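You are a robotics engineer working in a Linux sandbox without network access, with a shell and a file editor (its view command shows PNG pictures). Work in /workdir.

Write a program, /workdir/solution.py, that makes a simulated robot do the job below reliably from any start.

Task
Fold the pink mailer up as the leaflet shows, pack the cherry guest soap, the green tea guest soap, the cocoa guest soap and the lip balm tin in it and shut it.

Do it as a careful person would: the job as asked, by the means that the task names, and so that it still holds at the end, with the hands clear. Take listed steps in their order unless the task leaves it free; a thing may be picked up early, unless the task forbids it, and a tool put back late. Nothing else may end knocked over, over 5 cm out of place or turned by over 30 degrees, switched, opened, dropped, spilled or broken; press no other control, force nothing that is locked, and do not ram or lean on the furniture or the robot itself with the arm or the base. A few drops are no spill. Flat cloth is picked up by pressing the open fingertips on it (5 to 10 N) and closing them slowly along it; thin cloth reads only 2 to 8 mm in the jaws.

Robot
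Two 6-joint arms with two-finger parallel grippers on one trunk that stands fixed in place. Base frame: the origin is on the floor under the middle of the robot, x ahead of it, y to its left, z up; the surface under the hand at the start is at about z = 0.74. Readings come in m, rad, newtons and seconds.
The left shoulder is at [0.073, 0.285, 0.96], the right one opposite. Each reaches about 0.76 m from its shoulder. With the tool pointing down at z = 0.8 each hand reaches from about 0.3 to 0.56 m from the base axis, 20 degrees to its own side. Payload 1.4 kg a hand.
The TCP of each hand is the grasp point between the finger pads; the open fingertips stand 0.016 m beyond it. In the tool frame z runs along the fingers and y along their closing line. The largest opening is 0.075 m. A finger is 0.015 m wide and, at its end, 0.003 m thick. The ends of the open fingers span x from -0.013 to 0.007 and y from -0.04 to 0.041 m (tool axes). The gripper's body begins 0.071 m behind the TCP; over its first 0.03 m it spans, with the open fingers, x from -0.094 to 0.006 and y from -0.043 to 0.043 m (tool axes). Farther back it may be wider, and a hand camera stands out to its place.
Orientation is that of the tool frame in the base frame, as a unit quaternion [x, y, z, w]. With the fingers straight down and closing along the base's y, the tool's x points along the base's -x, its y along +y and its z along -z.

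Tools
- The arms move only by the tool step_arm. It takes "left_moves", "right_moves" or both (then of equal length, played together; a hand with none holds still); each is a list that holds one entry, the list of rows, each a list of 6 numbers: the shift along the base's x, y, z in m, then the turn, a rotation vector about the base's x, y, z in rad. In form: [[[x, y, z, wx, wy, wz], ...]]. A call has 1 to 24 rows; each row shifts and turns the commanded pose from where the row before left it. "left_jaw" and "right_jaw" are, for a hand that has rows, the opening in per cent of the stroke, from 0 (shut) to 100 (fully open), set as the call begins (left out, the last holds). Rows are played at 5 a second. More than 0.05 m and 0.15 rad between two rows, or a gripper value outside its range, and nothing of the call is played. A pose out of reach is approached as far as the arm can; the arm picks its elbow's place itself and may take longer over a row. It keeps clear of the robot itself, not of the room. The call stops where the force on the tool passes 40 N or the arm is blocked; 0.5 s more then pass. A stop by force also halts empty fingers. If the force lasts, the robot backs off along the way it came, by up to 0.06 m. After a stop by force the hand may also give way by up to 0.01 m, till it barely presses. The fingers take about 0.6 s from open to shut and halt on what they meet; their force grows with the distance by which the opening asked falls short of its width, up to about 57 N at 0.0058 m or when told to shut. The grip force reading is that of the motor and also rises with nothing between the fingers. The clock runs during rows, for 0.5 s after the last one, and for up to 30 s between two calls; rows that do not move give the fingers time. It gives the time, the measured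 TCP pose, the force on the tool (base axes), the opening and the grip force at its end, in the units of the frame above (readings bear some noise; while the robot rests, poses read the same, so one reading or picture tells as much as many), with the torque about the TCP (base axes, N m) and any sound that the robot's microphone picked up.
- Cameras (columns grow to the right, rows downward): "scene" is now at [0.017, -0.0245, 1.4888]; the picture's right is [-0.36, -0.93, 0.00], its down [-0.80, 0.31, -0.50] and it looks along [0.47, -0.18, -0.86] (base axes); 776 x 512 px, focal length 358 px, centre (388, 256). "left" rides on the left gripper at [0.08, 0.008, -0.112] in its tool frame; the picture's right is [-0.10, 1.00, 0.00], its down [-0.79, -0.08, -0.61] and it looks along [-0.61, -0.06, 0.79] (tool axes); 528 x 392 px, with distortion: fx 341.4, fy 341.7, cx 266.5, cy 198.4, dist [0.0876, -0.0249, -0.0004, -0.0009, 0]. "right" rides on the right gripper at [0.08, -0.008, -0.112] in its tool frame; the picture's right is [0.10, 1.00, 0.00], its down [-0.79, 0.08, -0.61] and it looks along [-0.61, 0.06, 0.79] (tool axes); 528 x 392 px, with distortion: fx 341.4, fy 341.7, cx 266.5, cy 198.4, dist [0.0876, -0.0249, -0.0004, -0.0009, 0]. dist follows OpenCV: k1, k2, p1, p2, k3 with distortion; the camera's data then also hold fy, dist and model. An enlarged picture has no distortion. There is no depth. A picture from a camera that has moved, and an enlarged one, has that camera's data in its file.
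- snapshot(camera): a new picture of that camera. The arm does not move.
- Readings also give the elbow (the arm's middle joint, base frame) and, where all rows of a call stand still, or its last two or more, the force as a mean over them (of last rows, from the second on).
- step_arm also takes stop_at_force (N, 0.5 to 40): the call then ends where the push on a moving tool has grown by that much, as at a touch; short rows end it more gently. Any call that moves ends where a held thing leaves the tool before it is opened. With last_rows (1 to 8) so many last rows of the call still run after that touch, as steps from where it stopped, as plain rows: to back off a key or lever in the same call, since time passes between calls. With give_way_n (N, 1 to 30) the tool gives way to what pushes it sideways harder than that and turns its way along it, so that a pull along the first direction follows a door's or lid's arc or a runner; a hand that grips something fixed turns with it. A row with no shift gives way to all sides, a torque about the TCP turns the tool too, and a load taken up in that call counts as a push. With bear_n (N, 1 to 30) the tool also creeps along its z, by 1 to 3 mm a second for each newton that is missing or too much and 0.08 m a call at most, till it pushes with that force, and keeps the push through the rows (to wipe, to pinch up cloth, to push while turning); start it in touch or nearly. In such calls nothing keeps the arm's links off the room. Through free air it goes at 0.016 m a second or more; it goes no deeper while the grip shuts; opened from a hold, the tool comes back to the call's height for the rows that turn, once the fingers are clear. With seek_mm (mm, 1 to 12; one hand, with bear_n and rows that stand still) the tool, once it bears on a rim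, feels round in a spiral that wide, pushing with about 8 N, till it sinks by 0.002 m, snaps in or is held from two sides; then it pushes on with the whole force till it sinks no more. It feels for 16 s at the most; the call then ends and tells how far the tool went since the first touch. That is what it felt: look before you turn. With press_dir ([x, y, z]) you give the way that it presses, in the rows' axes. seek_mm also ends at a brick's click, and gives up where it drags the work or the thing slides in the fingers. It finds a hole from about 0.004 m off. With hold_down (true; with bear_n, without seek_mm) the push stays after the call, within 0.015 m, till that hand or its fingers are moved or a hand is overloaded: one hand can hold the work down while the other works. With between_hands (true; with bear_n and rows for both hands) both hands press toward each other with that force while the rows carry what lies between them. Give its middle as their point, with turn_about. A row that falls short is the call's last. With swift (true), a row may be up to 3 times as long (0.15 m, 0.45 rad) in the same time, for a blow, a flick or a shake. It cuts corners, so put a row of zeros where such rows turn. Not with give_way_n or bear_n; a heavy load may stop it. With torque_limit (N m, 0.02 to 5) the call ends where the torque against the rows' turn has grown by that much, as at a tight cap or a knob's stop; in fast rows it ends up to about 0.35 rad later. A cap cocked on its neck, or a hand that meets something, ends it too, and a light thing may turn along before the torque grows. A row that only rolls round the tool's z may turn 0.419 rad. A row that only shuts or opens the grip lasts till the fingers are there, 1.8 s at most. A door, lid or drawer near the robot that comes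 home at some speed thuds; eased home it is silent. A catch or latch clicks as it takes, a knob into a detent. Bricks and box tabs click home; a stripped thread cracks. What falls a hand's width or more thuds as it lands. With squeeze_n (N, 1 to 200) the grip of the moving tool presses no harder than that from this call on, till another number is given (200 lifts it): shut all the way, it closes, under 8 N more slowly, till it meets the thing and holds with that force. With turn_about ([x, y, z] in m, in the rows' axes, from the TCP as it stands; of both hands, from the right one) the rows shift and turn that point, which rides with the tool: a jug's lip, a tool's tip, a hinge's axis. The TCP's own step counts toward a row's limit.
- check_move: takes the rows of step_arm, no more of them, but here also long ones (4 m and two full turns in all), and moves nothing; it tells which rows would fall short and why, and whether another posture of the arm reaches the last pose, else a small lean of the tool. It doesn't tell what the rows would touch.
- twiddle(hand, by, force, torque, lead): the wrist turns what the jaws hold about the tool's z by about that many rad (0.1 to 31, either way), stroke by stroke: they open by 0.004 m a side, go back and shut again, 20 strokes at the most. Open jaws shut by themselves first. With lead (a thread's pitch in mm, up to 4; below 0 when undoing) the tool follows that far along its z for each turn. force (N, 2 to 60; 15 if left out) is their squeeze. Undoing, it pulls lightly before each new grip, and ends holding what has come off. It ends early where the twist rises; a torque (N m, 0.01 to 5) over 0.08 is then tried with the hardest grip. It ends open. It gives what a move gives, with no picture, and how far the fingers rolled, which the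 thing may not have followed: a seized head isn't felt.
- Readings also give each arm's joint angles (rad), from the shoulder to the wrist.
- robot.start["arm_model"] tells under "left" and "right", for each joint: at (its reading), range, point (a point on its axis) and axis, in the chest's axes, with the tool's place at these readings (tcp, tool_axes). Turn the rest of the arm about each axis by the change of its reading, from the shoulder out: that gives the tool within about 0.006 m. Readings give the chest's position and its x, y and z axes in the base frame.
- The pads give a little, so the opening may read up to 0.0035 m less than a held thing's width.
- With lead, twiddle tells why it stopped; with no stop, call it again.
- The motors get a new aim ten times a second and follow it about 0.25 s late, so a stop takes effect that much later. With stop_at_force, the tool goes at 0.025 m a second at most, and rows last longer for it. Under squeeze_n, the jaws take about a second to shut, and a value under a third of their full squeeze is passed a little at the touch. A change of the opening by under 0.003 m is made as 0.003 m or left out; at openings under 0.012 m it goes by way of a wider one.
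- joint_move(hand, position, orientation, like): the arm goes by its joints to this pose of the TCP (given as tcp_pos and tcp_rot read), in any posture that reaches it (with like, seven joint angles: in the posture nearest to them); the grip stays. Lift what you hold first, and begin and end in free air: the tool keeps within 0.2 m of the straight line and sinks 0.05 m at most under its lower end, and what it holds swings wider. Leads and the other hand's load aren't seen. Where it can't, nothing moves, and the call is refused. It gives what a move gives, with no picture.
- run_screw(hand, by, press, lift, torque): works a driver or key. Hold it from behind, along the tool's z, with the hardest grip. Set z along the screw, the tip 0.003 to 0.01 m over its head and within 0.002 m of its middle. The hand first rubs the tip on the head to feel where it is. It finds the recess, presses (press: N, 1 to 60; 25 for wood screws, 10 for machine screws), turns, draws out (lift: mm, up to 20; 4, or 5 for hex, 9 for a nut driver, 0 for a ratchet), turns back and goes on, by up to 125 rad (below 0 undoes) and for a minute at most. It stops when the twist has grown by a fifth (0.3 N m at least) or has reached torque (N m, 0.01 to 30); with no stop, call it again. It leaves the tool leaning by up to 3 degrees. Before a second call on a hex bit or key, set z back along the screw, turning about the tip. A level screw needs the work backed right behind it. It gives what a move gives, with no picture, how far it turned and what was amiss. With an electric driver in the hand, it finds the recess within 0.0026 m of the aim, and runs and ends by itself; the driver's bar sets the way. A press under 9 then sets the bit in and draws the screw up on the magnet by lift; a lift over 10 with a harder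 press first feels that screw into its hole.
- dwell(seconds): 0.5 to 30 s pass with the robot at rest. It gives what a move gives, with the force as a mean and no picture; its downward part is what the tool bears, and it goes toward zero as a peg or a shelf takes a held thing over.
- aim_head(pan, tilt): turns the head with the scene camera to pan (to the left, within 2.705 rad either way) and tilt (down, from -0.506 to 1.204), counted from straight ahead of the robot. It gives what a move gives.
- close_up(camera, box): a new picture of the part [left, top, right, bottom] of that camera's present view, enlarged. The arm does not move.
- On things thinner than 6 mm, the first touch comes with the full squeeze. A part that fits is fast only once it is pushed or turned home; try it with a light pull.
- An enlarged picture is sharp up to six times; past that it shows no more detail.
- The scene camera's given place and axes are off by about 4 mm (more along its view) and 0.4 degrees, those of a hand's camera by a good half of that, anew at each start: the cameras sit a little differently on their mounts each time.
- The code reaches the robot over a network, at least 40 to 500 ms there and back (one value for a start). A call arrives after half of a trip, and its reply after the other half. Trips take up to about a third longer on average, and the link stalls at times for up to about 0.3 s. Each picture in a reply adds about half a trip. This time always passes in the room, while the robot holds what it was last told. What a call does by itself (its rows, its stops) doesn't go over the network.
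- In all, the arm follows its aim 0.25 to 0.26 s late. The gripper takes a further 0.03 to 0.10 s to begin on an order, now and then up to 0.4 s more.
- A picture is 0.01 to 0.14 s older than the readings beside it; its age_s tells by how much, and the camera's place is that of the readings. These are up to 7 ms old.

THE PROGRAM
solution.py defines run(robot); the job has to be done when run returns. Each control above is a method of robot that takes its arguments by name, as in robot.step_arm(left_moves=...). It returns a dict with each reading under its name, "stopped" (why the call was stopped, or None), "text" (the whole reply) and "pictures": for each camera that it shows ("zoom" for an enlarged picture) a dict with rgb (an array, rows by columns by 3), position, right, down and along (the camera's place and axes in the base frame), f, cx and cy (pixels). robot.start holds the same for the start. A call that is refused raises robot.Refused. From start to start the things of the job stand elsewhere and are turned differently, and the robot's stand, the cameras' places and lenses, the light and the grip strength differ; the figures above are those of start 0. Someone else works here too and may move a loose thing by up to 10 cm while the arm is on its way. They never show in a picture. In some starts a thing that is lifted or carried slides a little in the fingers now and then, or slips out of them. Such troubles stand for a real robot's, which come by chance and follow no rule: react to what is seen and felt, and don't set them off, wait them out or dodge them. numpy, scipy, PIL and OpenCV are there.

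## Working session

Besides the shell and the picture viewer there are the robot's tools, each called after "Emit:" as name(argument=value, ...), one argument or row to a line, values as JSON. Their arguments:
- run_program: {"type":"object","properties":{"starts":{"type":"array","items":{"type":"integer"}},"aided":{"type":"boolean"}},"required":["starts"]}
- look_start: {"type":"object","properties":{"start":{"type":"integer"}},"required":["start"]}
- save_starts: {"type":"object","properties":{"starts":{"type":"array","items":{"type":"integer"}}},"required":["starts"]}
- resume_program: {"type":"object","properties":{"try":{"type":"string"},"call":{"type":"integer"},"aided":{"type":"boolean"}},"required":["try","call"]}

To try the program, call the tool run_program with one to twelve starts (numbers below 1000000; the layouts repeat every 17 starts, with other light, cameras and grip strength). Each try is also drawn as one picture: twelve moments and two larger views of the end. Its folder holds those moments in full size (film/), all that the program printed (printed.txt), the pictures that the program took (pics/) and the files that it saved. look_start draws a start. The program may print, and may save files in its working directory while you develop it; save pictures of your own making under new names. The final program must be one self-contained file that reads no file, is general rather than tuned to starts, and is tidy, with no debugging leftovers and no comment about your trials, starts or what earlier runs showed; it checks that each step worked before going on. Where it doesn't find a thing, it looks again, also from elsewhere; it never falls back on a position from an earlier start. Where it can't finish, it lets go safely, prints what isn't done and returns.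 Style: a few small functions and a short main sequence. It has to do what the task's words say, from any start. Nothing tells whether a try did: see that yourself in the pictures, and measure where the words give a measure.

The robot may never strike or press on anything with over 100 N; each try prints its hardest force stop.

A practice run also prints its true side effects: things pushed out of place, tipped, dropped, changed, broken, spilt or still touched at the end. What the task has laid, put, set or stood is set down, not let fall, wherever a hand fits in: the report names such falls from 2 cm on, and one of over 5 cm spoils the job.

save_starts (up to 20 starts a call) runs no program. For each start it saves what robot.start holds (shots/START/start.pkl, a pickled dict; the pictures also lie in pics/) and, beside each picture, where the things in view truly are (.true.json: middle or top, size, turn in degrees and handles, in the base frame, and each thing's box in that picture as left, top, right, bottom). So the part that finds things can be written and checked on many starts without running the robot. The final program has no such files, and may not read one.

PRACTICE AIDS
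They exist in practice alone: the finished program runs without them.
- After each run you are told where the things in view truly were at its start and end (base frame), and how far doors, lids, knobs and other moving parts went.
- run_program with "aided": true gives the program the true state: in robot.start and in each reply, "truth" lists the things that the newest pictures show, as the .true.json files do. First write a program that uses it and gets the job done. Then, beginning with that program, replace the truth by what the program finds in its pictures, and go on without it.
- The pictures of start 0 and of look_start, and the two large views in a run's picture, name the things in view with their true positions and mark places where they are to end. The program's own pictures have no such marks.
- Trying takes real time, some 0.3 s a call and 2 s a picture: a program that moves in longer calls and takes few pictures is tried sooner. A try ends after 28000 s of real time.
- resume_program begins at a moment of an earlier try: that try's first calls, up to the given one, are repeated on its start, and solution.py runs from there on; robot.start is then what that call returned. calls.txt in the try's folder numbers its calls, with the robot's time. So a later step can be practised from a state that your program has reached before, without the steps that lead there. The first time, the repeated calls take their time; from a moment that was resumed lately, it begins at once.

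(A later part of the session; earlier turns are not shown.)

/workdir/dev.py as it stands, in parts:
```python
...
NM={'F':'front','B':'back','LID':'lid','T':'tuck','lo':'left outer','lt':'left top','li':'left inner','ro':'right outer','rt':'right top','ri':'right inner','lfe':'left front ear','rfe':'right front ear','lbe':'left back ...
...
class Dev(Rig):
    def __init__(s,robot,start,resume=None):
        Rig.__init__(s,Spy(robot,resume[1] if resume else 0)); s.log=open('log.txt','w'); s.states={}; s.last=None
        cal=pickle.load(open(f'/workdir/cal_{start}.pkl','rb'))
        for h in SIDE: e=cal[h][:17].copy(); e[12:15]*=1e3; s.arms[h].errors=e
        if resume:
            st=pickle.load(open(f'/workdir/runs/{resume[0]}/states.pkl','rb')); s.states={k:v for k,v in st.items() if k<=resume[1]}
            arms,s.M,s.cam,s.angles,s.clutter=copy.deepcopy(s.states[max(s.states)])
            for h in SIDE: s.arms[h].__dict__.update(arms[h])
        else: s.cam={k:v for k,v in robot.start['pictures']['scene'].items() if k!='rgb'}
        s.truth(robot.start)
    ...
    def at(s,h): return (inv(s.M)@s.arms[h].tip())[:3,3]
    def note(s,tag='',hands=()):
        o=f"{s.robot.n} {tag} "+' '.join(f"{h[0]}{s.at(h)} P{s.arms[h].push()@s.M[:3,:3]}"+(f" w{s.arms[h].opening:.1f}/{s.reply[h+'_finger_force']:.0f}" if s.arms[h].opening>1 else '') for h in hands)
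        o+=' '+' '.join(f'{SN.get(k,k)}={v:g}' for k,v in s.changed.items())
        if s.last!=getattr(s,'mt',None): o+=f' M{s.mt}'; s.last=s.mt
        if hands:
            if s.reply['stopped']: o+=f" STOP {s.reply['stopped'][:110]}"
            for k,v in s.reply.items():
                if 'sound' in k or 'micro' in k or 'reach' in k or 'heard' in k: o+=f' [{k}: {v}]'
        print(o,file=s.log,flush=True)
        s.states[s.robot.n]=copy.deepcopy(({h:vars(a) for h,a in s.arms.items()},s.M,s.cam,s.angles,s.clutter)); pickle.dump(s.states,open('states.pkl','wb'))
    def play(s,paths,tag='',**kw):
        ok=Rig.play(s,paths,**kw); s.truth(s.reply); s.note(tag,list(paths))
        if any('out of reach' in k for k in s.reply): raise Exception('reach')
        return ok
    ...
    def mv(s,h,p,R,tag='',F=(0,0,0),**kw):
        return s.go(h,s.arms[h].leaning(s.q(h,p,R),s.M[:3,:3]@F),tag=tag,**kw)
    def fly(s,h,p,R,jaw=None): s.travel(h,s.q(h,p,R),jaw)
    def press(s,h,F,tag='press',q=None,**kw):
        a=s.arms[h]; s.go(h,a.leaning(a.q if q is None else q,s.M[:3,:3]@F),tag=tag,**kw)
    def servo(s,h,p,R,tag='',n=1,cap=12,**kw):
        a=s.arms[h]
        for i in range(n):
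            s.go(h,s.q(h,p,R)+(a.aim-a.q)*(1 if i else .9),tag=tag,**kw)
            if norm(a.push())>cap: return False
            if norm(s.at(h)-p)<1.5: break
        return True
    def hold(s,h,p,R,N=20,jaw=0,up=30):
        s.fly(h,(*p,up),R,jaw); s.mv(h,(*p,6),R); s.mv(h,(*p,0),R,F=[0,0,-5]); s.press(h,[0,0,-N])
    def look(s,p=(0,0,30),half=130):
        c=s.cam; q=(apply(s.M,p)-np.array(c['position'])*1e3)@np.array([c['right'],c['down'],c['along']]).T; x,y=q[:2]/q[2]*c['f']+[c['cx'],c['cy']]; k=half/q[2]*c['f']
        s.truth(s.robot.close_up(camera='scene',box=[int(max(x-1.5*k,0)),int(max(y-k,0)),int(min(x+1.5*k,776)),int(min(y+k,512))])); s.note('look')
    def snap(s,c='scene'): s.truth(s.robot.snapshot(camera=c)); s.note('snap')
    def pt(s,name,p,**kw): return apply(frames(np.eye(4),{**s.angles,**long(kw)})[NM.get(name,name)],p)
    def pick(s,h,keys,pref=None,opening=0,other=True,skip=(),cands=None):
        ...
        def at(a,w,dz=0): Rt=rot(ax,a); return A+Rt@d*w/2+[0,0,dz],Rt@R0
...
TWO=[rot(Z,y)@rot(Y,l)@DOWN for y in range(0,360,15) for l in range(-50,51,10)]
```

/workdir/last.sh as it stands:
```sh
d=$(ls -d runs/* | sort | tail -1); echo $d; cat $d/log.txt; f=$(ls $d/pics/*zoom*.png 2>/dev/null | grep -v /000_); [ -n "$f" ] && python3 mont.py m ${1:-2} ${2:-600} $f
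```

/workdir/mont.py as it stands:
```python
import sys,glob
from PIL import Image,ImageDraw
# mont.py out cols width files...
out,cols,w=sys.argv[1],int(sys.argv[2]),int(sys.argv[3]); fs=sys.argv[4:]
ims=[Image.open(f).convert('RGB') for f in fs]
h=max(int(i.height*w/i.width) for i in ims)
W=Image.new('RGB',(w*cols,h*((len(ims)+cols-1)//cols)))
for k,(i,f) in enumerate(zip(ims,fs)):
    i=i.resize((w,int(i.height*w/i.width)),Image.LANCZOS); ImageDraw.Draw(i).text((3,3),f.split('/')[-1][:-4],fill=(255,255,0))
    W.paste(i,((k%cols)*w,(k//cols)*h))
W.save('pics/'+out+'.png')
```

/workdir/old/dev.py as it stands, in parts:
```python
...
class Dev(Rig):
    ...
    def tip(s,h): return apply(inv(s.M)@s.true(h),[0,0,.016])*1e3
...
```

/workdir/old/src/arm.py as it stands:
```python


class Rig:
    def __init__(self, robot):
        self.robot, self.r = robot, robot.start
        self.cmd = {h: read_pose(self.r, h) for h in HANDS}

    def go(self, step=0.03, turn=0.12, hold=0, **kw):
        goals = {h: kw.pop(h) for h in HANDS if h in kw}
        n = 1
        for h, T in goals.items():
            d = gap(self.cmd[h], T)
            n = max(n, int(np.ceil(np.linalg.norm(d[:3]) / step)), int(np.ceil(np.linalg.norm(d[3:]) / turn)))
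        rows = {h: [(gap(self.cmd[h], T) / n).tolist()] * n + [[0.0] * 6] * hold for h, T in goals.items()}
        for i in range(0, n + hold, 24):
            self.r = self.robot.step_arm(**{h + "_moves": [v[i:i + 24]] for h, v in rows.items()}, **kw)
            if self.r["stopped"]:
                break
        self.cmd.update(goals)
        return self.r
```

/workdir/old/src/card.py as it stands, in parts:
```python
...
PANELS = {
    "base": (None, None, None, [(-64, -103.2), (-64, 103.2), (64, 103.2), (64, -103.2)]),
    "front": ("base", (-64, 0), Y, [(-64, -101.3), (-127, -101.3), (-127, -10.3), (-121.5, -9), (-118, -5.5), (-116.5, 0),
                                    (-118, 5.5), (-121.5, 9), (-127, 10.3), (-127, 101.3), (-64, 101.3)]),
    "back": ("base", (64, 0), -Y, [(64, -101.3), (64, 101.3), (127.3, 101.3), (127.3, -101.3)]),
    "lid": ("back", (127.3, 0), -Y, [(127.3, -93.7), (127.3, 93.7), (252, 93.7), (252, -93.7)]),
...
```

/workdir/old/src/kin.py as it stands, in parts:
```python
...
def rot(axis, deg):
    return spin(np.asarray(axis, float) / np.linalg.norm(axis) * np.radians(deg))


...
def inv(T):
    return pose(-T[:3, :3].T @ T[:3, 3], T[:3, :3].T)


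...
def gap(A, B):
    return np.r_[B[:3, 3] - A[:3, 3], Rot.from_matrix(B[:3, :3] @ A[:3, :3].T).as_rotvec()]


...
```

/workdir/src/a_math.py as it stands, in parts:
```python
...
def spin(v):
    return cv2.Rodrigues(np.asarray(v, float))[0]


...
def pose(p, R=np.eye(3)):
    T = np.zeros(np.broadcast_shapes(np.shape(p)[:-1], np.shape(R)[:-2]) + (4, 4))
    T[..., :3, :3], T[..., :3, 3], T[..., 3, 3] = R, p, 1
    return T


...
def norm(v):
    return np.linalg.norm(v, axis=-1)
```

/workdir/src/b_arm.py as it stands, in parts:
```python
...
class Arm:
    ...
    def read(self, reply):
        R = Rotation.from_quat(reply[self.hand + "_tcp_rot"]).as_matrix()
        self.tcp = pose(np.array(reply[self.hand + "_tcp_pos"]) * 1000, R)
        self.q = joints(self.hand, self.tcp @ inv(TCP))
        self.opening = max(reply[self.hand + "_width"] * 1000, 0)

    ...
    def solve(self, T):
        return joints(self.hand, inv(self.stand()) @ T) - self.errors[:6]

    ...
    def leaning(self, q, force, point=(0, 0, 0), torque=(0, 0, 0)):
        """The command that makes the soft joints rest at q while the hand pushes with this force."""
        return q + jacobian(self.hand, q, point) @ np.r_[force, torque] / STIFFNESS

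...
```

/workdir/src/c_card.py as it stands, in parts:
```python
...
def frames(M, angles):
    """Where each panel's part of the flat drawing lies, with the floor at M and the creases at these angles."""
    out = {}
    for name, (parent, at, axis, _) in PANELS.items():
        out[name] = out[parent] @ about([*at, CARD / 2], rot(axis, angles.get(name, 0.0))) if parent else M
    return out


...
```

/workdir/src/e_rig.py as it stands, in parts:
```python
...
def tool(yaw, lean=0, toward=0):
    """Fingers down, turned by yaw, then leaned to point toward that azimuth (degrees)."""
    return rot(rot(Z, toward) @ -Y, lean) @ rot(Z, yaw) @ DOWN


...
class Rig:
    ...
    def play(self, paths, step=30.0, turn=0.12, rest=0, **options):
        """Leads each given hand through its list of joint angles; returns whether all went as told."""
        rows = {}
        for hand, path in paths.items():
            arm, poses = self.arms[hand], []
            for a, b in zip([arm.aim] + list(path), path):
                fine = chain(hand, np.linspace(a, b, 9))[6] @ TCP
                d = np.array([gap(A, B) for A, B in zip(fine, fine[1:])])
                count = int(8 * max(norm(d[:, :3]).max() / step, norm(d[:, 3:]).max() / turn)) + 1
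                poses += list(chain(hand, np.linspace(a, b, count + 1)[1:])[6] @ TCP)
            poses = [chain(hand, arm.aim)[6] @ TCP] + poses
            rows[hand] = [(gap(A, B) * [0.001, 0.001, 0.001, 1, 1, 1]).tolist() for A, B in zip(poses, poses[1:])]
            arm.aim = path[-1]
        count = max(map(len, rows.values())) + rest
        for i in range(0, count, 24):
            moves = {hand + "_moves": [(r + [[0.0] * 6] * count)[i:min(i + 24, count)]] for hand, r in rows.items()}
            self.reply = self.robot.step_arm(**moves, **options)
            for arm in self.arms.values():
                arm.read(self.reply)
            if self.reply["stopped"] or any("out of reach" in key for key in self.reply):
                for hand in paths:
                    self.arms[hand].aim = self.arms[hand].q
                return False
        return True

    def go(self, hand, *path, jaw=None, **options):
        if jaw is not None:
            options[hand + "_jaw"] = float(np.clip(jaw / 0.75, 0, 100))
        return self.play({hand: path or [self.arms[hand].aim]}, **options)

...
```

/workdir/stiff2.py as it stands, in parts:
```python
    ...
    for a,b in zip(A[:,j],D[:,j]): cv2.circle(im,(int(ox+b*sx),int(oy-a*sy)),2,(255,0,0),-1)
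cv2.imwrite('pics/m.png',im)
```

Emit:
run_program(
  starts=[14],
  aided=true,
)

```text
start 14: the program crashed; ended at 62 s after 37 calls; force stops 1, the hardest at 40 N; side effects: mailer is still touched; picture: runs/027_start14/film.png
truly, at the start (base frame, m): pink mailer middle [0.412, -0.109, 0.741], turned -109.0 degrees; cherry guest soap middle [0.509, 0.232, 0.757], turned 64.0 degrees; pink mailer inside top [0.416, -0.11, 0.743], turned -109.0 degrees; green tea guest soap middle [0.419, 0.276, 0.757], turned 64.0 degrees; cocoa guest soap middle [0.371, -0.4, 0.757], turned -90.0 degrees; lip balm tin middle [0.471, -0.4, 0.757], turned -90.0 degrees; pink mailer right outer wall middle [0.367, -0.236, 0.741], turned to 0.0 degrees (shut 90.0, open 0.0); pink mailer right wall top middle [0.356, -0.269, 0.741], turned to 0.0 degrees (shut 90.0, open 0.0); pink mailer right inner wall middle [0.344, -0.302, 0.741], turned to 0.0 degrees (shut 90.0, open 0.0); pink mailer right back ear middle [0.458, -0.261, 0.741], turned to 0.0 degrees (shut 90.0, open 0.0); pink mailer right front ear middle [0.28, -0.199, 0.741], turned to -0.0 degrees (shut 90.0, open 0.0); sample board middle [0.421, -0.4, 0.744], turned -90.0 degrees; pink mailer back wall middle [0.502, -0.14, 0.741], turned to -0.0 degrees (shut 90.0, open 0.0); pink mailer front wall middle [0.322, -0.077, 0.741], turned to 0.0 degrees (shut 90.0, open 0.0); pink mailer right lid wing middle [0.554, -0.281, 0.741], turned to 0.0 degrees (shut 90.0, open 0.0); pink mailer left front ear middle [0.365, 0.044, 0.741], turned to -0.0 degrees (shut 90.0, open 0.0)
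truly, at the end (base frame, m): pink mailer middle [0.442, -0.118, 0.741], turned -108.0 degrees; cherry guest soap middle [0.509, 0.232, 0.757], turned 64.0 degrees; pink mailer inside top [0.446, -0.12, 0.743], turned -108.0 degrees; green tea guest soap middle [0.419, 0.276, 0.757], turned 64.0 degrees; cocoa guest soap middle [0.371, -0.4, 0.757], turned -90.0 degrees; lip balm tin middle [0.471, -0.4, 0.757], turned -90.0 degrees; pink mailer front wall middle [0.351, -0.09, 0.742], turned to 0.0 degrees (shut 90.0, open 0.0); pink mailer back wall middle [0.533, -0.147, 0.742], turned to 0.0 degrees (shut 90.0, open 0.0); pink mailer left outer wall middle [0.483, 0.01, 0.742], turned to 0.0 degrees (shut 90.0, open 0.0); pink mailer right front ear middle [0.313, -0.213, 0.742], turned to 0.2 degrees (shut 90.0, open 0.0); pink mailer left back ear middle [0.571, -0.024, 0.742], turned to 0.0 degrees (shut 90.0, open 0.0); pink mailer left wall top middle [0.494, 0.043, 0.742], turned to 0.0 degrees (shut 90.0, open 0.0); pink mailer left front ear middle [0.391, 0.033, 0.742], turned to 0.1 degrees (shut 90.0, open 0.0); pink mailer right outer wall middle [0.401, -0.247, 0.742], turned to 0.0 degrees (shut 90.0, open 0.0); pink mailer left inner wall middle [0.504, 0.076, 0.742], turned to 0.0 degrees (shut 90.0, open 0.0); pink mailer lid middle [0.623, -0.176, 0.742], turned to -0.0 degrees (shut 90.0, open 0.0)
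truly, parts that move: pink mailer right outer wall turns from 90 (shut) to 0 (open) degrees: 0 at the start, 0 to 0.3 on the way, 0 at the end; pink mailer right wall top turns from 90 (shut) to 0 (open) degrees: 0 at the start, 0 to 0 on the way, 0 at the end; pink mailer right inner wall turns from 90 (shut) to 0 (open) degrees: 0 at the start, 0 to 0 on the way, 0 at the end; pink mailer right back ear turns from 90 (shut) to 0 (open) degrees: 0 at the start, 0 to 0 on the way, 0 at the end; pink mailer right front ear turns from 90 (shut) to 0 (open) degrees: -0 at the start, -0 to 0.3 on the way, 0.2 at the end; pink mailer back wall turns from 90 (shut) to 0 (open) degrees: -0 at the start, -0 to -0 on the way, 0 at the end; pink mailer front wall turns from 90 (shut) to 0 (open) degrees: 0 at the start, -0.1 to 0 on the way, 0 at the end; pink mailer right lid wing turns from 90 (shut) to 0 (open) degrees: 0 at the start, 0 to 0 on the way, 0 at the end
Traceback (most recent call last):
  File "solution.py", line 20, in run
    g.mv('right',e,R,f'a{a} {e} {F}',F=F)
    ~~~~^^^^^^^^^^^^^^^^^^^^^^^^^^^^^^^^^
  File "<string>", line 54, in mv
  File "/workdir/src/e_rig.py", line 73, in go
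    return self.play({hand: path or [self.arms[hand].aim]}, **options)
           ~~~~~~~~~^^^^^^^^^^^^^^^^^^^^^^^^^^^^^^^^^^^^^^^^^^^^^^^^^^
  File "<string>", line 50, in play
Exception: reach
```

```bash
cd /workdir && sh last.sh
```

```text
runs/027_start14
1  r[-89.  -40.5  35.2] P[-0.3  0.2 -1.1] w75.0/0  M([0.412, -0.109, 0.741], -109.0, 0)
2  r[-94.6 -39.9  12.4] P[-0.2  0.1 -2.2] w75.0/0 
3  r[-94.4 -38.5  -0.3] P[ 0.  -0.2 -5.6] w74.8/0 
4  r[-95.  -38.8  -1.4] P[  0.1  -0.1 -20.2] w74.8/0 
5  r[-98.2 -42.7   0.1] P[0. 0. 0.] w62.4/0  M([0.414, -0.11, 0.742], -109.0, 0) STOP stopped in row 1 (right hand): the force on the tool passed its limit at 40 N (the readings are from after the
6  r[-124.   -39.2    1.1] P[ 1.  -0.5 -1.4]  M([0.435, -0.117, 0.742], -108.0, 0)
7 tilt13 r[-124.4  -38.9   -0.1] P[ -0.3   0.2 -19. ] 
8 tilt25 r[-123.6  -38.9   -0.1] P[ -0.1   0.3 -19.7] 
9 tilt38 r[-122.9  -38.3   -0.6] P[ -0.    0.3 -20.2] 
10 open r[-149.9  -36.8   29. ] P[ 1.9 -2.4 -6.7] w74.5/0 
11 off r[-124.6  -36.9   30.3] P[ 1.7 -1.   0.4] w75.0/0  M([0.441, -0.119, 0.742], -107.0, 0)
12  r[-137.7  -74.8   57.8] P[-0.1 -0.6  1.9] w31.9/0 
   pick left lean 30 toward -60 x-az 120 [ 26.7 188.6  31.9  28.9  39.9]
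13  l[24.4 24.2 34.7] P[ 0.3 -0.7 -0.7] w75.0/0 
14  l[29.9 20.8 18.2] P[ 1.5 -1.6 -3.9] w75.0/0 
15  l[21.8 24.3  4.2] P[ 1.1 -1.2 -6.6] w75.0/0  M([0.441, -0.119, 0.741], -107.0, 0)
16 press l[22.3 24.7  4.5] P[0. 0. 0.] w74.8/0  STOP stopped in row 5 (left hand): the arm was blocked (hand on something outside); the commanded pose is now the m
   pick right lean 10 toward 60 x-az 120 [ 36.8 151.2  32.3  29.3  38. ]
18  r[-18.  -84.4  32.1] P[-0.7 -2.9  8.9] 
19  r[-16.4 -84.4  10.4] P[-0.7 -2.3  7.2] 
20  r[-21.1 -88.    1. ] P[-0.2 -2.2  3.6] 
21 press r[-21.5 -87.6   0.4] P[-0.2 -1.1 -2.8] 
22 f2 r[-21.8 -86.8   0.6] P[-0.1  1.4 -4.7] 
23 f3 r[-22.  -86.1   1. ] P[-0.2  2.  -3.3] 
24 f4 r[-22.1 -85.7   1.1] P[-0.1  3.  -3.8] 
25 f5 r[-22.1 -85.3   0.8] P[-0.   4.  -3.8] 
26 f6 r[-21.1 -83.8   1.1] P[-0.2  4.4 -3. ]  M([0.442, -0.119, 0.741], -108.0, 0)
27 f7 r[-18.7 -66.7   1.6] P[-0.7 -0.8  4.8]  M([0.442, -0.118, 0.741], -108.0, 0)
28 f8 r[-18.4 -65.2   1.7] P[-0.5  0.2  3.7] 
29 f10 r[-15.3 -50.1   6.9] P[-1.  -2.1  6.1] 
30 press r[-11.3 -43.4   8.1] P[-0.7 -2.4  6.4] 
32  r[-140.   -39.1   30.1] P[ 0.3 -0.1  0.1] 
33  r[-137.9  -32.4   16.6] P[ 1.2 -0.4 -4.2] 
34  r[-136.5  -37.7    4.1] P[ 1.3 -0.7 -4.5] 
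35  r[-133.5  -39.6    4.3] P[ 0.8 -0.7 -2.9] 
36 a15 [-124.7  -38.8    5.2] [ 3.9  0.  -1. ] r[-108.9  -28.2    9.8] P[ 1.3 -0.4 -0.3] 
37 a25 [-120.9  -38.8   15.6] [4.9 0.  2.7] r[-105.   -26.8   11.5] P[0. 0. 0.]  [right hand out of reach, approached as far as the arm can: row 1 (row 1: the arm would meet the other arm; short by 0.018 m and 0.035 rad)]
```

```bash
cd /workdir && cat > topview.py <<'E'
import pickle,sys,cv2,numpy as np
def top(n,res=3.0):
    st=pickle.load(open(f'/workdir/shots/{n}/start.pkl','rb')); c=st['pictures']['scene']
    xs=np.arange(1000,50,-res); ys=np.arange(600,-700,-res)
    P=np.stack([*np.meshgrid(xs,ys,indexing='ij'),np.full((len(xs),len(ys)),740.)],-1)-np.array(c['position'])*1e3
    q=P@np.array([c['right'],c['down'],c['along']]).T
    uv=(q[...,:2]/np.maximum(q[...,2:],1)*c['f']+[c['cx'],c['cy']]).astype(np.float32)
    im=cv2.remap(np.ascontiguousarray(c['rgb'][...,::-1]),uv[...,0],uv[...,1],cv2.INTER_LINEAR)
    for x in (190,400,600,800): cv2.line(im,(0,int((1000-x)/res)),(12,int((1000-x)/res)),(0,255,255),1)
    cv2.line(im,(0,int(810/res)),(im.shape[1],int(810/res)),(0,255,255),1)
    cv2.putText(im,str(n),(15,25),0,.8,(0,255,0),2)
    return im
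ns=list(map(int,sys.argv[1:])); ims=[top(n) for n in ns]
while len(ims)%4: ims.append(ims[0]*0)
cv2.imwrite('pics/m.png',np.vstack([np.hstack(ims[i:i+4]) for i in range(0,len(ims),4)]))
E
python3 topview.py 2 5 7 8 12 4 13 9 0 1 10 15
```

```text
(no output)
```

View /workdir/pics/m.png

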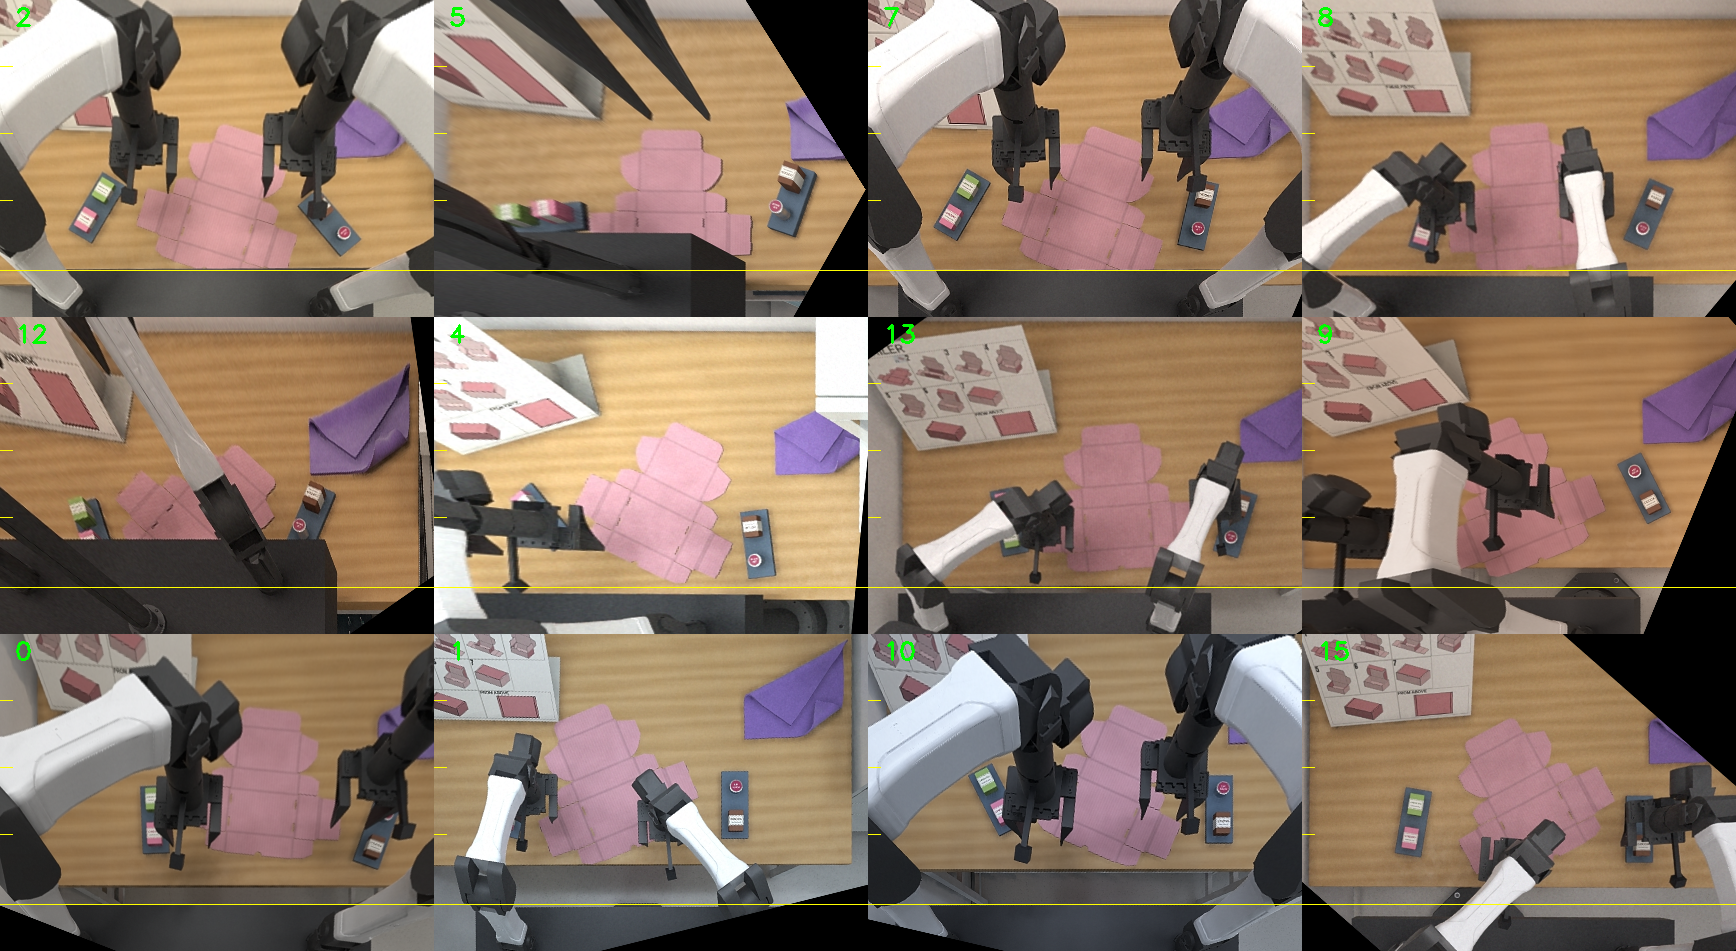

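```bash
cd /workdir && python3 - <<'E'
s=open('src/e_rig.py').read()
s=s.replace("""                for hand in paths:
                    self.arms[hand].aim = self.arms[hand].q
""","""                for arm in self.arms.values():
                    arm.aim = arm.q
""")
open('src/e_rig.py','w').write(s)
s=open('dev.py').read()
s=s.replace("s.reply['stopped'][:110]","s.reply['stopped'][:260]")
s+='''
def drag(s,h,P,R,goal,N=8):
    s.hold(h,P,R,N=N,jaw=75); a=s.arms[h]; T=a.tip(); D=goal@inv(s.M); d=gap(s.M,goal); way=[]
    for f in np.linspace(0,1,5)[1:]:
        Mi=pose(s.M[:3,3]+f*d[:3],spin(f*d[3:])@s.M[:3,:3]); way.append(a.leaning(a.solve(Mi@inv(s.M)@T),np.r_[d[:2]/norm(d[:2])*N*.45*(f<1),-N]))
    s.go(h,*way,tag='drag',step=15)
def arc(s,h,hold,R,panel,P,angs,Rad,T,N,ff=.5,tag='',off=np.zeros(3),**kw):
    a=s.arms[h]; b=s.arms[OTHER[h]]; name=NM.get(panel,panel); par,at,ax,_=PANELS[name]; A=[];B=[]
    for an,r,t in zip(angs,np.broadcast_to(Rad,len(angs)),np.broadcast_to(T,len(angs))):
        p=s.pt(panel,P,**{panel:an}); c=s.pt(par,[*at,1.5]); w=frames(np.eye(4),s.angles)[par][:3,:3]@ax
        rad=p-c; rad-=w*(rad@w); rad/=norm(rad); F=s.M[:3,:3]@(-r*rad+t*np.cross(w,rad))
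        A.append(a.leaning(s.q(h,p+off,R),F,R.T@-off)); B.append(b.leaning(hold,[*(-ff*F[:2]),-N]))
    return s.play({h:A,OTHER[h]:B},tag=tag or f'arc{angs[-1]}',**kw)
Dev.drag=drag; Dev.arc=arc
'''
open('dev.py','w').write(s)
E
cat > solution.py <<'E'
exec(open('/workdir/dev.py').read())
def run(robot):
    g=Dev(robot,14)
    P=(10,25)
    H=g.pick('left',[((*P,3),{}),((45,25,3),{})],lambda R:R[:,2,2]*-8,75,cands=TWO)
    g.drag('left',P,H,pose([440,-100,740],rot(Z,-10)))
    g.press('left',[0,0,-15]); hq=g.arms['left'].q
    g.snap()
    C=[tool(y,l,0) for y in (90,270) for l in (8,12,16)]
    R=g.pick('right',[((-92,-30,5),{}),((-50,-30,65),{})],None,75,cands=C)
    off=R[:,1]*np.sign(R[0,1])*37.5
    E=np.array([-127,-40,1.])
    g.fly('right',E+off+[-8,0,30],R,jaw=75)
    g.servo('right',E+off+[-8,0,10],R,n=2)
    g.mv('right',E+off+[-6,0,-1],R,F=[0,0,-3])
    g.arc('right',hq,R,'F',E,[-1],8,-1,15,off=off,rest=2)
    for a in (5,12,20,30,45,60,72): g.arc('right',hq,R,'F',E,[a],8,4*min(1,a/25),15,off=off)
    g.look()
E
```

```text
(no output)
```

Emit:
run_program(
  starts=[14],
  aided=true,
)

```text
start 14: the program crashed; ended at 11 s after 8 calls; force stops 0; side effects: mailer is still touched; picture: runs/028_start14/film.png
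truly, at the start (base frame, m): pink mailer middle [0.412, -0.109, 0.741], turned -109.0 degrees; cherry guest soap middle [0.509, 0.232, 0.757], turned 64.0 degrees; pink mailer inside top [0.416, -0.11, 0.743], turned -109.0 degrees; green tea guest soap middle [0.419, 0.276, 0.757], turned 64.0 degrees; cocoa guest soap middle [0.371, -0.4, 0.757], turned -90.0 degrees; lip balm tin middle [0.471, -0.4, 0.757], turned -90.0 degrees; pink mailer right outer wall middle [0.367, -0.236, 0.741], turned to 0.0 degrees (shut 90.0, open 0.0); pink mailer right wall top middle [0.356, -0.269, 0.741], turned to 0.0 degrees (shut 90.0, open 0.0); pink mailer right inner wall middle [0.344, -0.302, 0.741], turned to 0.0 degrees (shut 90.0, open 0.0); pink mailer right back ear middle [0.458, -0.261, 0.741], turned to 0.0 degrees (shut 90.0, open 0.0); pink mailer right front ear middle [0.28, -0.199, 0.741], turned to -0.0 degrees (shut 90.0, open 0.0); sample board middle [0.421, -0.4, 0.744], turned -90.0 degrees; pink mailer back wall middle [0.502, -0.14, 0.741], turned to -0.0 degrees (shut 90.0, open 0.0); pink mailer front wall middle [0.322, -0.077, 0.741], turned to 0.0 degrees (shut 90.0, open 0.0); pink mailer right lid wing middle [0.554, -0.281, 0.741], turned to 0.0 degrees (shut 90.0, open 0.0); pink mailer left front ear middle [0.365, 0.044, 0.741], turned to -0.0 degrees (shut 90.0, open 0.0)
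truly, at the end (base frame, m): pink mailer middle [0.417, -0.106, 0.741], turned -109.0 degrees; cherry guest soap middle [0.509, 0.232, 0.757], turned 64.0 degrees; pink mailer inside top [0.421, -0.108, 0.743], turned -109.0 degrees; green tea guest soap middle [0.419, 0.276, 0.757], turned 64.0 degrees; cocoa guest soap middle [0.371, -0.4, 0.757], turned -90.0 degrees; lip balm tin middle [0.471, -0.4, 0.757], turned -90.0 degrees; pink mailer back wall middle [0.507, -0.138, 0.741], turned to 0.0 degrees (shut 90.0, open 0.0); pink mailer left outer wall middle [0.461, 0.021, 0.742], turned to 0.0 degrees (shut 90.0, open 0.0); pink mailer front wall middle [0.327, -0.075, 0.742], turned to 0.0 degrees (shut 90.0, open 0.0); pink mailer right front ear middle [0.286, -0.197, 0.742], turned to 0.0 degrees (shut 90.0, open 0.0); pink mailer left back ear middle [0.548, -0.016, 0.742], turned to 0.0 degrees (shut 90.0, open 0.0); pink mailer left wall top middle [0.473, 0.054, 0.742], turned to -0.0 degrees (shut 90.0, open 0.0); pink mailer left front ear middle [0.37, 0.046, 0.742], turned to 0.0 degrees (shut 90.0, open 0.0); pink mailer left inner wall middle [0.484, 0.087, 0.742], turned to -0.0 degrees (shut 90.0, open 0.0); pink mailer right outer wall middle [0.372, -0.234, 0.742], turned to 0.0 degrees (shut 90.0, open 0.0); pink mailer right wall top middle [0.361, -0.267, 0.742], turned to 0.0 degrees (shut 90.0, open 0.0)
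truly, parts that move: pink mailer right outer wall turns from 90 (shut) to 0 (open) degrees: 0 at the start, 0 to 0 on the way, 0 at the end; pink mailer right wall top turns from 90 (shut) to 0 (open) degrees: 0 at the start, 0 to 0 on the way, 0 at the end; pink mailer right inner wall turns from 90 (shut) to 0 (open) degrees: 0 at the start, 0 to 0 on the way, 0 at the end; pink mailer right back ear turns from 90 (shut) to 0 (open) degrees: 0 at the start, 0 to 0 on the way, 0 at the end; pink mailer right front ear turns from 90 (shut) to 0 (open) degrees: -0 at the start, -0 to -0 on the way, 0 at the end; pink mailer back wall turns from 90 (shut) to 0 (open) degrees: -0 at the start, -0 to -0 on the way, 0 at the end; pink mailer front wall turns from 90 (shut) to 0 (open) degrees: 0 at the start, 0 to 0 on the way, 0 at the end; pink mailer right lid wing turns from 90 (shut) to 0 (open) degrees: 0 at the start, 0 to 0 on the way, 0 at the end
Traceback (most recent call last):
  File "solution.py", line 13, in run
    g.fly('right',E+off+[-8,0,30],R,jaw=75)
    ~~~~~^^^^^^^^^^^^^^^^^^^^^^^^^^^^^^^^^^
  File "<string>", line 55, in fly
  File "/workdir/src/e_rig.py", line 112, in travel
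    if way is None or not self.go(hand, *way, jaw=jaw):
                          ~~~~~~~^^^^^^^^^^^^^^^^^^^^^
  File "/workdir/src/e_rig.py", line 73, in go
    return self.play({hand: path or [self.arms[hand].aim]}, **options)
           ~~~~~~~~~^^^^^^^^^^^^^^^^^^^^^^^^^^^^^^^^^^^^^^^^^^^^^^^^^^
  File "<string>", line 50, in play
Exception: reach
```

```bash
cd /workdir && sh last.sh
```

```text
runs/028_start14
   pick left lean 20 toward -30 x-az 150 [ 11.9 136.5  34.5  31.5  37. ]
1  l[10.7 26.6 32.5] P[ 1.3 -0.7 -3.1] w75.0/0  M([0.412, -0.109, 0.741], -109.0, 0)
2  l[17.  23.7 15.4] P[ 1.8 -1.  -5.6] w75.0/0 
3  l[ 7.3 28.1  2.7] P[ 1.2 -0.8 -7.3] w74.8/0 
4 press l[ 6.8 28.4  2.2] P[ 0.1 -0.  -8. ] w74.8/0 
5 drag l[14.4 35.2  2.2] P[ 0.4  0.6 -7.5] w74.8/0  M([0.417, -0.106, 0.741], -109.0, 0)
6 press l[12.3 34.2  0.3] P[  0.5  -0.1 -16.1] w74.8/0 
7 snap  
   pick right lean 8 toward 0 x-az -90 [ 43.5  69.9  32.   30.5 -39.8]
8  r[-120.5 -122.2   99.4] P[0. 0. 0.] w75.0/0  [right hand out of reach, approached as far as the arm can: row 8 (row 8: the arm would meet the other arm; short by 0.01 m and 0.07 rad)]
```

```bash
cd /workdir && cat > solution.py <<'E'
exec(open('/workdir/dev.py').read())
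def run(robot):
    g=Dev(robot,14); a=g.arms['left']; P=(-30,70)
    for tag,R,jaw in (('vert open',tool(-30),75),('vert shut',tool(-30),0),('straight corner',tool(-30,20,150),0),('slant corner',tool(-30,20,-30),0),('outer20',tool(60,20,-30),0),('outer45',tool(60,45,-30),0)):
        print('---',tag,file=g.log)
        try: g.hold('left',P,R,N=12,jaw=jaw)
        except Exception as e: print(e,file=g.log); continue
        T=a.tip(); d=g.M[:3,:3]@rot(Z,-30)@Y
        for k in (1,-1):
            g.go('left',*[a.leaning(a.solve(pose(d*k*x)@T),d*k*6+[0,0,-12]) for x in (0,10,20)],step=10,tag=f'drag{k}')
        g.press('left',[0,0,-12]); g.mv('left',g.at('left')+[0,0,25],R)
E
```

```text
(no output)
```

Emit:
run_program(
  starts=[14],
  aided=true,
)

```text
start 14: the program crashed; ended at 61 s after 38 calls; force stops 0; side effects: mailer is still touched; picture: runs/029_start14/film.png
truly, at the start (base frame, m): pink mailer middle [0.412, -0.109, 0.741], turned -109.0 degrees; cherry guest soap middle [0.509, 0.232, 0.757], turned 64.0 degrees; pink mailer inside top [0.416, -0.11, 0.743], turned -109.0 degrees; green tea guest soap middle [0.419, 0.276, 0.757], turned 64.0 degrees; cocoa guest soap middle [0.371, -0.4, 0.757], turned -90.0 degrees; lip balm tin middle [0.471, -0.4, 0.757], turned -90.0 degrees; pink mailer right outer wall middle [0.367, -0.236, 0.741], turned to 0.0 degrees (shut 90.0, open 0.0); pink mailer right wall top middle [0.356, -0.269, 0.741], turned to 0.0 degrees (shut 90.0, open 0.0); pink mailer right inner wall middle [0.344, -0.302, 0.741], turned to 0.0 degrees (shut 90.0, open 0.0); pink mailer right back ear middle [0.458, -0.261, 0.741], turned to 0.0 degrees (shut 90.0, open 0.0); pink mailer right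 front ear middle [0.28, -0.199, 0.741], turned to -0.0 degrees (shut 90.0, open 0.0); sample board middle [0.421, -0.4, 0.744], turned -90.0 degrees; pink mailer back wall middle [0.502, -0.14, 0.741], turned to -0.0 degrees (shut 90.0, open 0.0); pink mailer front wall middle [0.322, -0.077, 0.741], turned to 0.0 degrees (shut 90.0, open 0.0); pink mailer right lid wing middle [0.554, -0.281, 0.741], turned to 0.0 degrees (shut 90.0, open 0.0); pink mailer left front ear middle [0.365, 0.044, 0.741], turned to -0.0 degrees (shut 90.0, open 0.0)
truly, at the end (base frame, m): pink mailer middle [0.39, -0.126, 0.742], turned -105.0 degrees; cherry guest soap middle [0.509, 0.232, 0.757], turned 64.0 degrees; pink mailer inside top [0.394, -0.127, 0.743], turned -105.0 degrees; green tea guest soap middle [0.419, 0.276, 0.757], turned 64.0 degrees; cocoa guest soap middle [0.371, -0.412, 0.757], turned -86.0 degrees; lip balm tin middle [0.471, -0.406, 0.757], turned -86.0 degrees; pink mailer left front ear middle [0.333, 0.023, 0.742], turned to 0.0 degrees (shut 90.0, open 0.0); pink mailer left outer wall middle [0.426, 0.004, 0.742], turned to 0.0 degrees (shut 90.0, open 0.0); pink mailer front wall middle [0.298, -0.101, 0.742], turned to 0.0 degrees (shut 90.0, open 0.0); pink mailer left wall top middle [0.435, 0.038, 0.742], turned to 0.0 degrees (shut 90.0, open 0.0); pink mailer left inner wall middle [0.444, 0.071, 0.742], turned to 0.0 degrees (shut 90.0, open 0.0); pink mailer left back ear middle [0.515, -0.027, 0.742], turned to 0.0 degrees (shut 90.0, open 0.0); pink mailer back wall middle [0.482, -0.151, 0.742], turned to -0.0 degrees (shut 90.0, open 0.0); pink mailer right outer wall middle [0.354, -0.256, 0.742], turned to 0.0 degrees (shut 90.0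, open 0.0); pink mailer right front ear middle [0.265, -0.225, 0.742], turned to 0.0 degrees (shut 90.0, open 0.0); pink mailer right wall top middle [0.345, -0.29, 0.742], turned to 0.2 degrees (shut 90.0, open 0.0)
truly, parts that move: pink mailer right outer wall turns from 90 (shut) to 0 (open) degrees: 0 at the start, 0 to 0.1 on the way, 0 at the end; pink mailer right wall top turns from 90 (shut) to 0 (open) degrees: 0 at the start, 0 to 0.2 on the way, 0.2 at the end; pink mailer right inner wall turns from 90 (shut) to 0 (open) degrees: 0 at the start, 0 to 0 on the way, 0 at the end; pink mailer right back ear turns from 90 (shut) to 0 (open) degrees: 0 at the start, 0 to 0 on the way, 0 at the end; pink mailer right front ear turns from 90 (shut) to 0 (open) degrees: -0 at the start, -0 to -0 on the way, 0 at the end; pink mailer back wall turns from 90 (shut) to 0 (open) degrees: -0 at the start, -0 to -0 on the way, -0 at the end; pink mailer front wall turns from 90 (shut) to 0 (open) degrees: 0 at the start, 0 to 0 on the way, 0 at the end; pink mailer right lid wing turns from 90 (shut) to 0 (open) degrees: 0 at the start, 0 to 0 on the way, 0 at the end
Traceback (most recent call last):
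  File "solution.py", line 10, in run
    g.go('left',*[a.leaning(a.solve(pose(d*k*x)@T),d*k*6+[0,0,-12]) for x in (0,10,20)],step=10,tag=f'drag{k}')
    ~~~~^^^^^^^^^^^^^^^^^^^^^^^^^^^^^^^^^^^^^^^^^^^^^^^^^^^^^^^^^^^^^^^^^^^^^^^^^^^^^^^^^^^^^^^^^^^^^^^^^^^^^^^
  File "/workdir/src/e_rig.py", line 73, in go
    return self.play({hand: path or [self.arms[hand].aim]}, **options)
           ~~~~~~~~~^^^^^^^^^^^^^^^^^^^^^^^^^^^^^^^^^^^^^^^^^^^^^^^^^^
  File "<string>", line 50, in play
Exception: reach
```

```bash
cd /workdir && sh last.sh | grep -E "drag|---|press|STOP"
```

```text
--- vert open
4 press l[-30.8  67.3  -0.4] P[-0.2  0.1 -9.5] w74.8/0  M([0.412, -0.109, 0.741], -109.0, 0)
5 drag1 l[-26.9  75.3  -0.3] P[  2.9   4.9 -12.9] w75.0/0  M([0.421, -0.1, 0.741], -110.0, 0)
6 drag-1 l[-35.9  56.1  -0.4] P[ -2.8  -4.9 -14.4] w75.0/0  M([0.404, -0.116, 0.742], -108.0, 0)
7 press l[-34.7  58.7  -0.3] P[  0.   -0.4 -13.9] w75.0/0  M([0.404, -0.116, 0.741], -108.0, 0)
--- vert shut
12 press l[-33.2  66.9   0.1] P[ -0.    0.1 -11.5] 
13 drag1 l[-31.5  72.7  -0.9] P[  2.6   4.8 -12.3]  M([0.415, -0.106, 0.741], -110.0, 0)
14 drag-1 l[-40.   52.   -0.1] P[ -2.8  -4.6 -12.5]  M([0.398, -0.121, 0.741], -107.0, 0)
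15 press l[-39.   54.9  -0.5] P[ -0.3  -0.3 -11.1] 
--- straight corner
--- slant corner
20 press l[-36.3  70.6   1.2] P[ -0.    0.2 -11.5] 
21 drag1 l[-32.5  79.3   0.7] P[  2.8   5.4 -11.6]  M([0.404, -0.114, 0.741], -108.0, 0)
22 drag-1 l[-42.8  59.4   1.5] P[ -2.9  -5.2 -12.2]  M([0.392, -0.124, 0.741], -106.0, 0)
23 press l[-42.4  60.7   1. ] P[ -0.1   0.  -11.6]  M([0.391, -0.124, 0.741], -106.0, 0)
--- outer20
28 press l[-34.9  79.2  -1.7] P[  0.4  -0.7 -13. ] 
29 drag1 l[-32.   86.1  -1.8] P[  2.4   5.1 -11.3]  M([0.4, -0.113, 0.741], -107.0, 0)
30 drag-1 l[-42.   72.2  -0.9] P[ -2.1  -6.4 -14.8]  M([0.387, -0.13, 0.741], -105.0, 0)
31 press l[-41.3  76.4  -2. ] P[ -0.   -0.5 -12.1]  M([0.386, -0.131, 0.741], -105.0, 0)
--- outer45
36 press l[-37.2  72.7  -2.8] P[ -0.2   0.4 -11.3] 
37 drag1 l[-36.1  78.2  -3.3] P[ 1.1  6.6 -9.6]  M([0.394, -0.121, 0.741], -106.0, 0)
38 drag-1 l[-40.6  70.4  -1.9] P[0. 0. 0.]  M([0.39, -0.126, 0.741], -105.0, 0) [left hand out of reach, approached as far as the arm can: row 9 (row 9: the arm would meet the robot's body; short by 0.006 m and 0.017 rad)]
```

```bash
cd /workdir
cat > solution.py <<'E'
exec(open('/workdir/dev.py').read())
def run(robot):
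    g=Dev(robot,14); h='right'; arm=g.arms[h]
    d=-X; ax=np.cross(d,Z); R0=tool(90); side=np.sign(R0[:,1]@d); A=np.array([-57,-40,3.]); N=15
    def at(a,w,dz=0): Rt=rot(ax,a); return A+Rt@d*w/2+[0,0,dz],Rt@R0
    g.fly(h,*at(-2.5,75,30),jaw=75); g.servo(h,*at(-2.5,75,10),n=3)
    g.go(h,arm.leaning(g.q(h,*at(-2.5,75)),[0,0,-6],[0,-side*18,0]))
    g.go(h,arm.leaning(g.q(h,*at(-2.5,75)),[0,0,-N],[0,-side*18,0]),rest=1)
    for S in (5,7,9,12,15,20): g.go(h,jaw=0,rest=8,squeeze_n=S,tag=f'S{S}')
E
```

```text
(no output)
```

Emit:
run_program(
  starts=[14],
  aided=true,
)

```text
start 14: the program ran to its end; ended at 26 s after 10 calls; force stops 0; side effects: mailer front is still touched; picture: runs/030_start14/film.png
truly, at the start (base frame, m): pink mailer middle [0.412, -0.109, 0.741], turned -109.0 degrees; cherry guest soap middle [0.509, 0.232, 0.757], turned 64.0 degrees; pink mailer inside top [0.416, -0.11, 0.743], turned -109.0 degrees; green tea guest soap middle [0.419, 0.276, 0.757], turned 64.0 degrees; cocoa guest soap middle [0.371, -0.4, 0.757], turned -90.0 degrees; lip balm tin middle [0.471, -0.4, 0.757], turned -90.0 degrees; pink mailer right outer wall middle [0.367, -0.236, 0.741], turned to 0.0 degrees (shut 90.0, open 0.0); pink mailer right wall top middle [0.356, -0.269, 0.741], turned to 0.0 degrees (shut 90.0, open 0.0); pink mailer right inner wall middle [0.344, -0.302, 0.741], turned to 0.0 degrees (shut 90.0, open 0.0); pink mailer right back ear middle [0.458, -0.261, 0.741], turned to 0.0 degrees (shut 90.0, open 0.0); pink mailer right front ear middle [0.28, -0.199, 0.741], turned to -0.0 degrees (shut 90.0, open 0.0); sample board middle [0.421, -0.4, 0.744], turned -90.0 degrees; pink mailer back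 wall middle [0.502, -0.14, 0.741], turned to -0.0 degrees (shut 90.0, open 0.0); pink mailer front wall middle [0.322, -0.077, 0.741], turned to 0.0 degrees (shut 90.0, open 0.0); pink mailer right lid wing middle [0.554, -0.281, 0.741], turned to 0.0 degrees (shut 90.0, open 0.0); pink mailer left front ear middle [0.365, 0.044, 0.741], turned to -0.0 degrees (shut 90.0, open 0.0)
truly, at the end (base frame, m): pink mailer middle [0.412, -0.109, 0.742], turned -109.0 degrees; cherry guest soap middle [0.509, 0.232, 0.757], turned 64.0 degrees; pink mailer inside top [0.416, -0.11, 0.743], turned -109.0 degrees; green tea guest soap middle [0.419, 0.276, 0.757], turned 64.0 degrees; cocoa guest soap middle [0.371, -0.4, 0.757], turned -90.0 degrees; lip balm tin middle [0.471, -0.4, 0.757], turned -90.0 degrees; pink mailer front wall middle [0.322, -0.077, 0.742], turned to 0.6 degrees (shut 90.0, open 0.0); pink mailer right front ear middle [0.281, -0.199, 0.742], turned to 0.0 degrees (shut 90.0, open 0.0); pink mailer right outer wall middle [0.368, -0.236, 0.742], turned to 0.0 degrees (shut 90.0, open 0.0); pink mailer right wall top middle [0.356, -0.269, 0.742], turned to -0.0 degrees (shut 90.0, open 0.0); pink mailer left front ear middle [0.366, 0.044, 0.742], turned to 0.0 degrees (shut 90.0, open 0.0); pink mailer right inner wall middle [0.345, -0.301, 0.742], turned to -0.0 degrees (shut 90.0, open 0.0); pink mailer back wall middle [0.503, -0.14, 0.742], turned to -0.0 degrees (shut 90.0, open 0.0); pink mailer left outer wall middle [0.457, 0.019, 0.742], turned to 0.0 degrees (shut 90.0, open 0.0); pink mailer right back ear middle [0.459, -0.261, 0.742], turned to 0.0 degrees (shut 90.0, open 0.0); pink mailer left wall top middle [0.469, 0.052,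 0.742], turned to 0.0 degrees (shut 90.0, open 0.0)
truly, parts that move: pink mailer right outer wall turns from 90 (shut) to 0 (open) degrees: 0 at the start, 0 to 0 on the way, 0 at the end; pink mailer right wall top turns from 90 (shut) to 0 (open) degrees: 0 at the start, 0 to 0 on the way, -0 at the end; pink mailer right inner wall turns from 90 (shut) to 0 (open) degrees: 0 at the start, 0 to 0 on the way, -0 at the end; pink mailer right back ear turns from 90 (shut) to 0 (open) degrees: 0 at the start, 0 to 0 on the way, 0 at the end; pink mailer right front ear turns from 90 (shut) to 0 (open) degrees: -0 at the start, -0 to -0 on the way, 0 at the end; pink mailer back wall turns from 90 (shut) to 0 (open) degrees: -0 at the start, -0 to -0 on the way, -0 at the end; pink mailer front wall turns from 90 (shut) to 0 (open) degrees: 0 at the start, 0 to 0.6 on the way, 0.6 at the end; pink mailer right lid wing turns from 90 (shut) to 0 (open) degrees: 0 at the start, 0 to 0 on the way, 0 at the end
```

```bash
cd /workdir && sh last.sh
```

```text
runs/030_start14
1  r[-89.  -40.5  35.2] P[-0.3  0.2 -1.2] w75.0/0  M([0.412, -0.109, 0.741], -109.0, 0)
2  r[-94.6 -39.9  12.4] P[-0.2  0.1 -2.4] w75.0/0 
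3  r[-95.8 -39.8  -0.6] P[-0.3 -0.1 -4.6] w74.8/0  M([0.412, -0.109, 0.742], -109.0, 0)
4  r[-96.9 -39.7  -1. ] P[ -0.9  -0.1 -13.8] w74.8/0 
5 S5 r[-94.3 -40.2  -1.2] P[ -1.1  -0.  -13.7] w64.6/5  M([0.411, -0.108, 0.742], -109.0, 0)
6 S7 r[-94.3 -40.2  -1.2] P[ -1.1  -0.  -13.7] w64.6/5 
7 S9 r[-96.4 -39.9  -1.4] P[ -1.   -0.1 -13.5] w61.6/6  M([0.412, -0.109, 0.742], -109.0, 0)
8 S12 r[-98.2 -40.   -0.7] P[ -0.8  -0.1 -14.1] w56.3/8 F=0.6
9 S15 r[-98.2 -40.   -0.7] P[ -0.8  -0.1 -14.1] w55.6/15 
10 S20 r[-98.3 -40.   -0.7] P[ -0.8  -0.1 -14. ] w55.4/16 
```

```bash
cd /workdir && cat > solution.py <<'E'
exec(open('/workdir/dev.py').read())
def run(robot):
    g=Dev(robot,14,('030_start14',9)); h='right'; arm=g.arms[h]
    d=-X; ax=np.cross(d,Z); R0=tool(90); side=np.sign(R0[:,1]@d); A=np.array([-68,-40,1.]); N=12
    def at(a,w,dz=0): Rt=rot(ax,a); return A+Rt@d*w/2+[0,0,dz],Rt@R0
    for a in (4,10,16,22,28,34,40):
        g.go(h,arm.leaning(g.q(h,*at(a,60)),[0,0,-N],[0,-side*30,0],g.M[:3,:3]@ax*250*min(1,a/25)),tag=f'tilt{a:.0f}',turn=.1)
    g.look((-90,-40,20),80)
E
```

```text
(no output)
```

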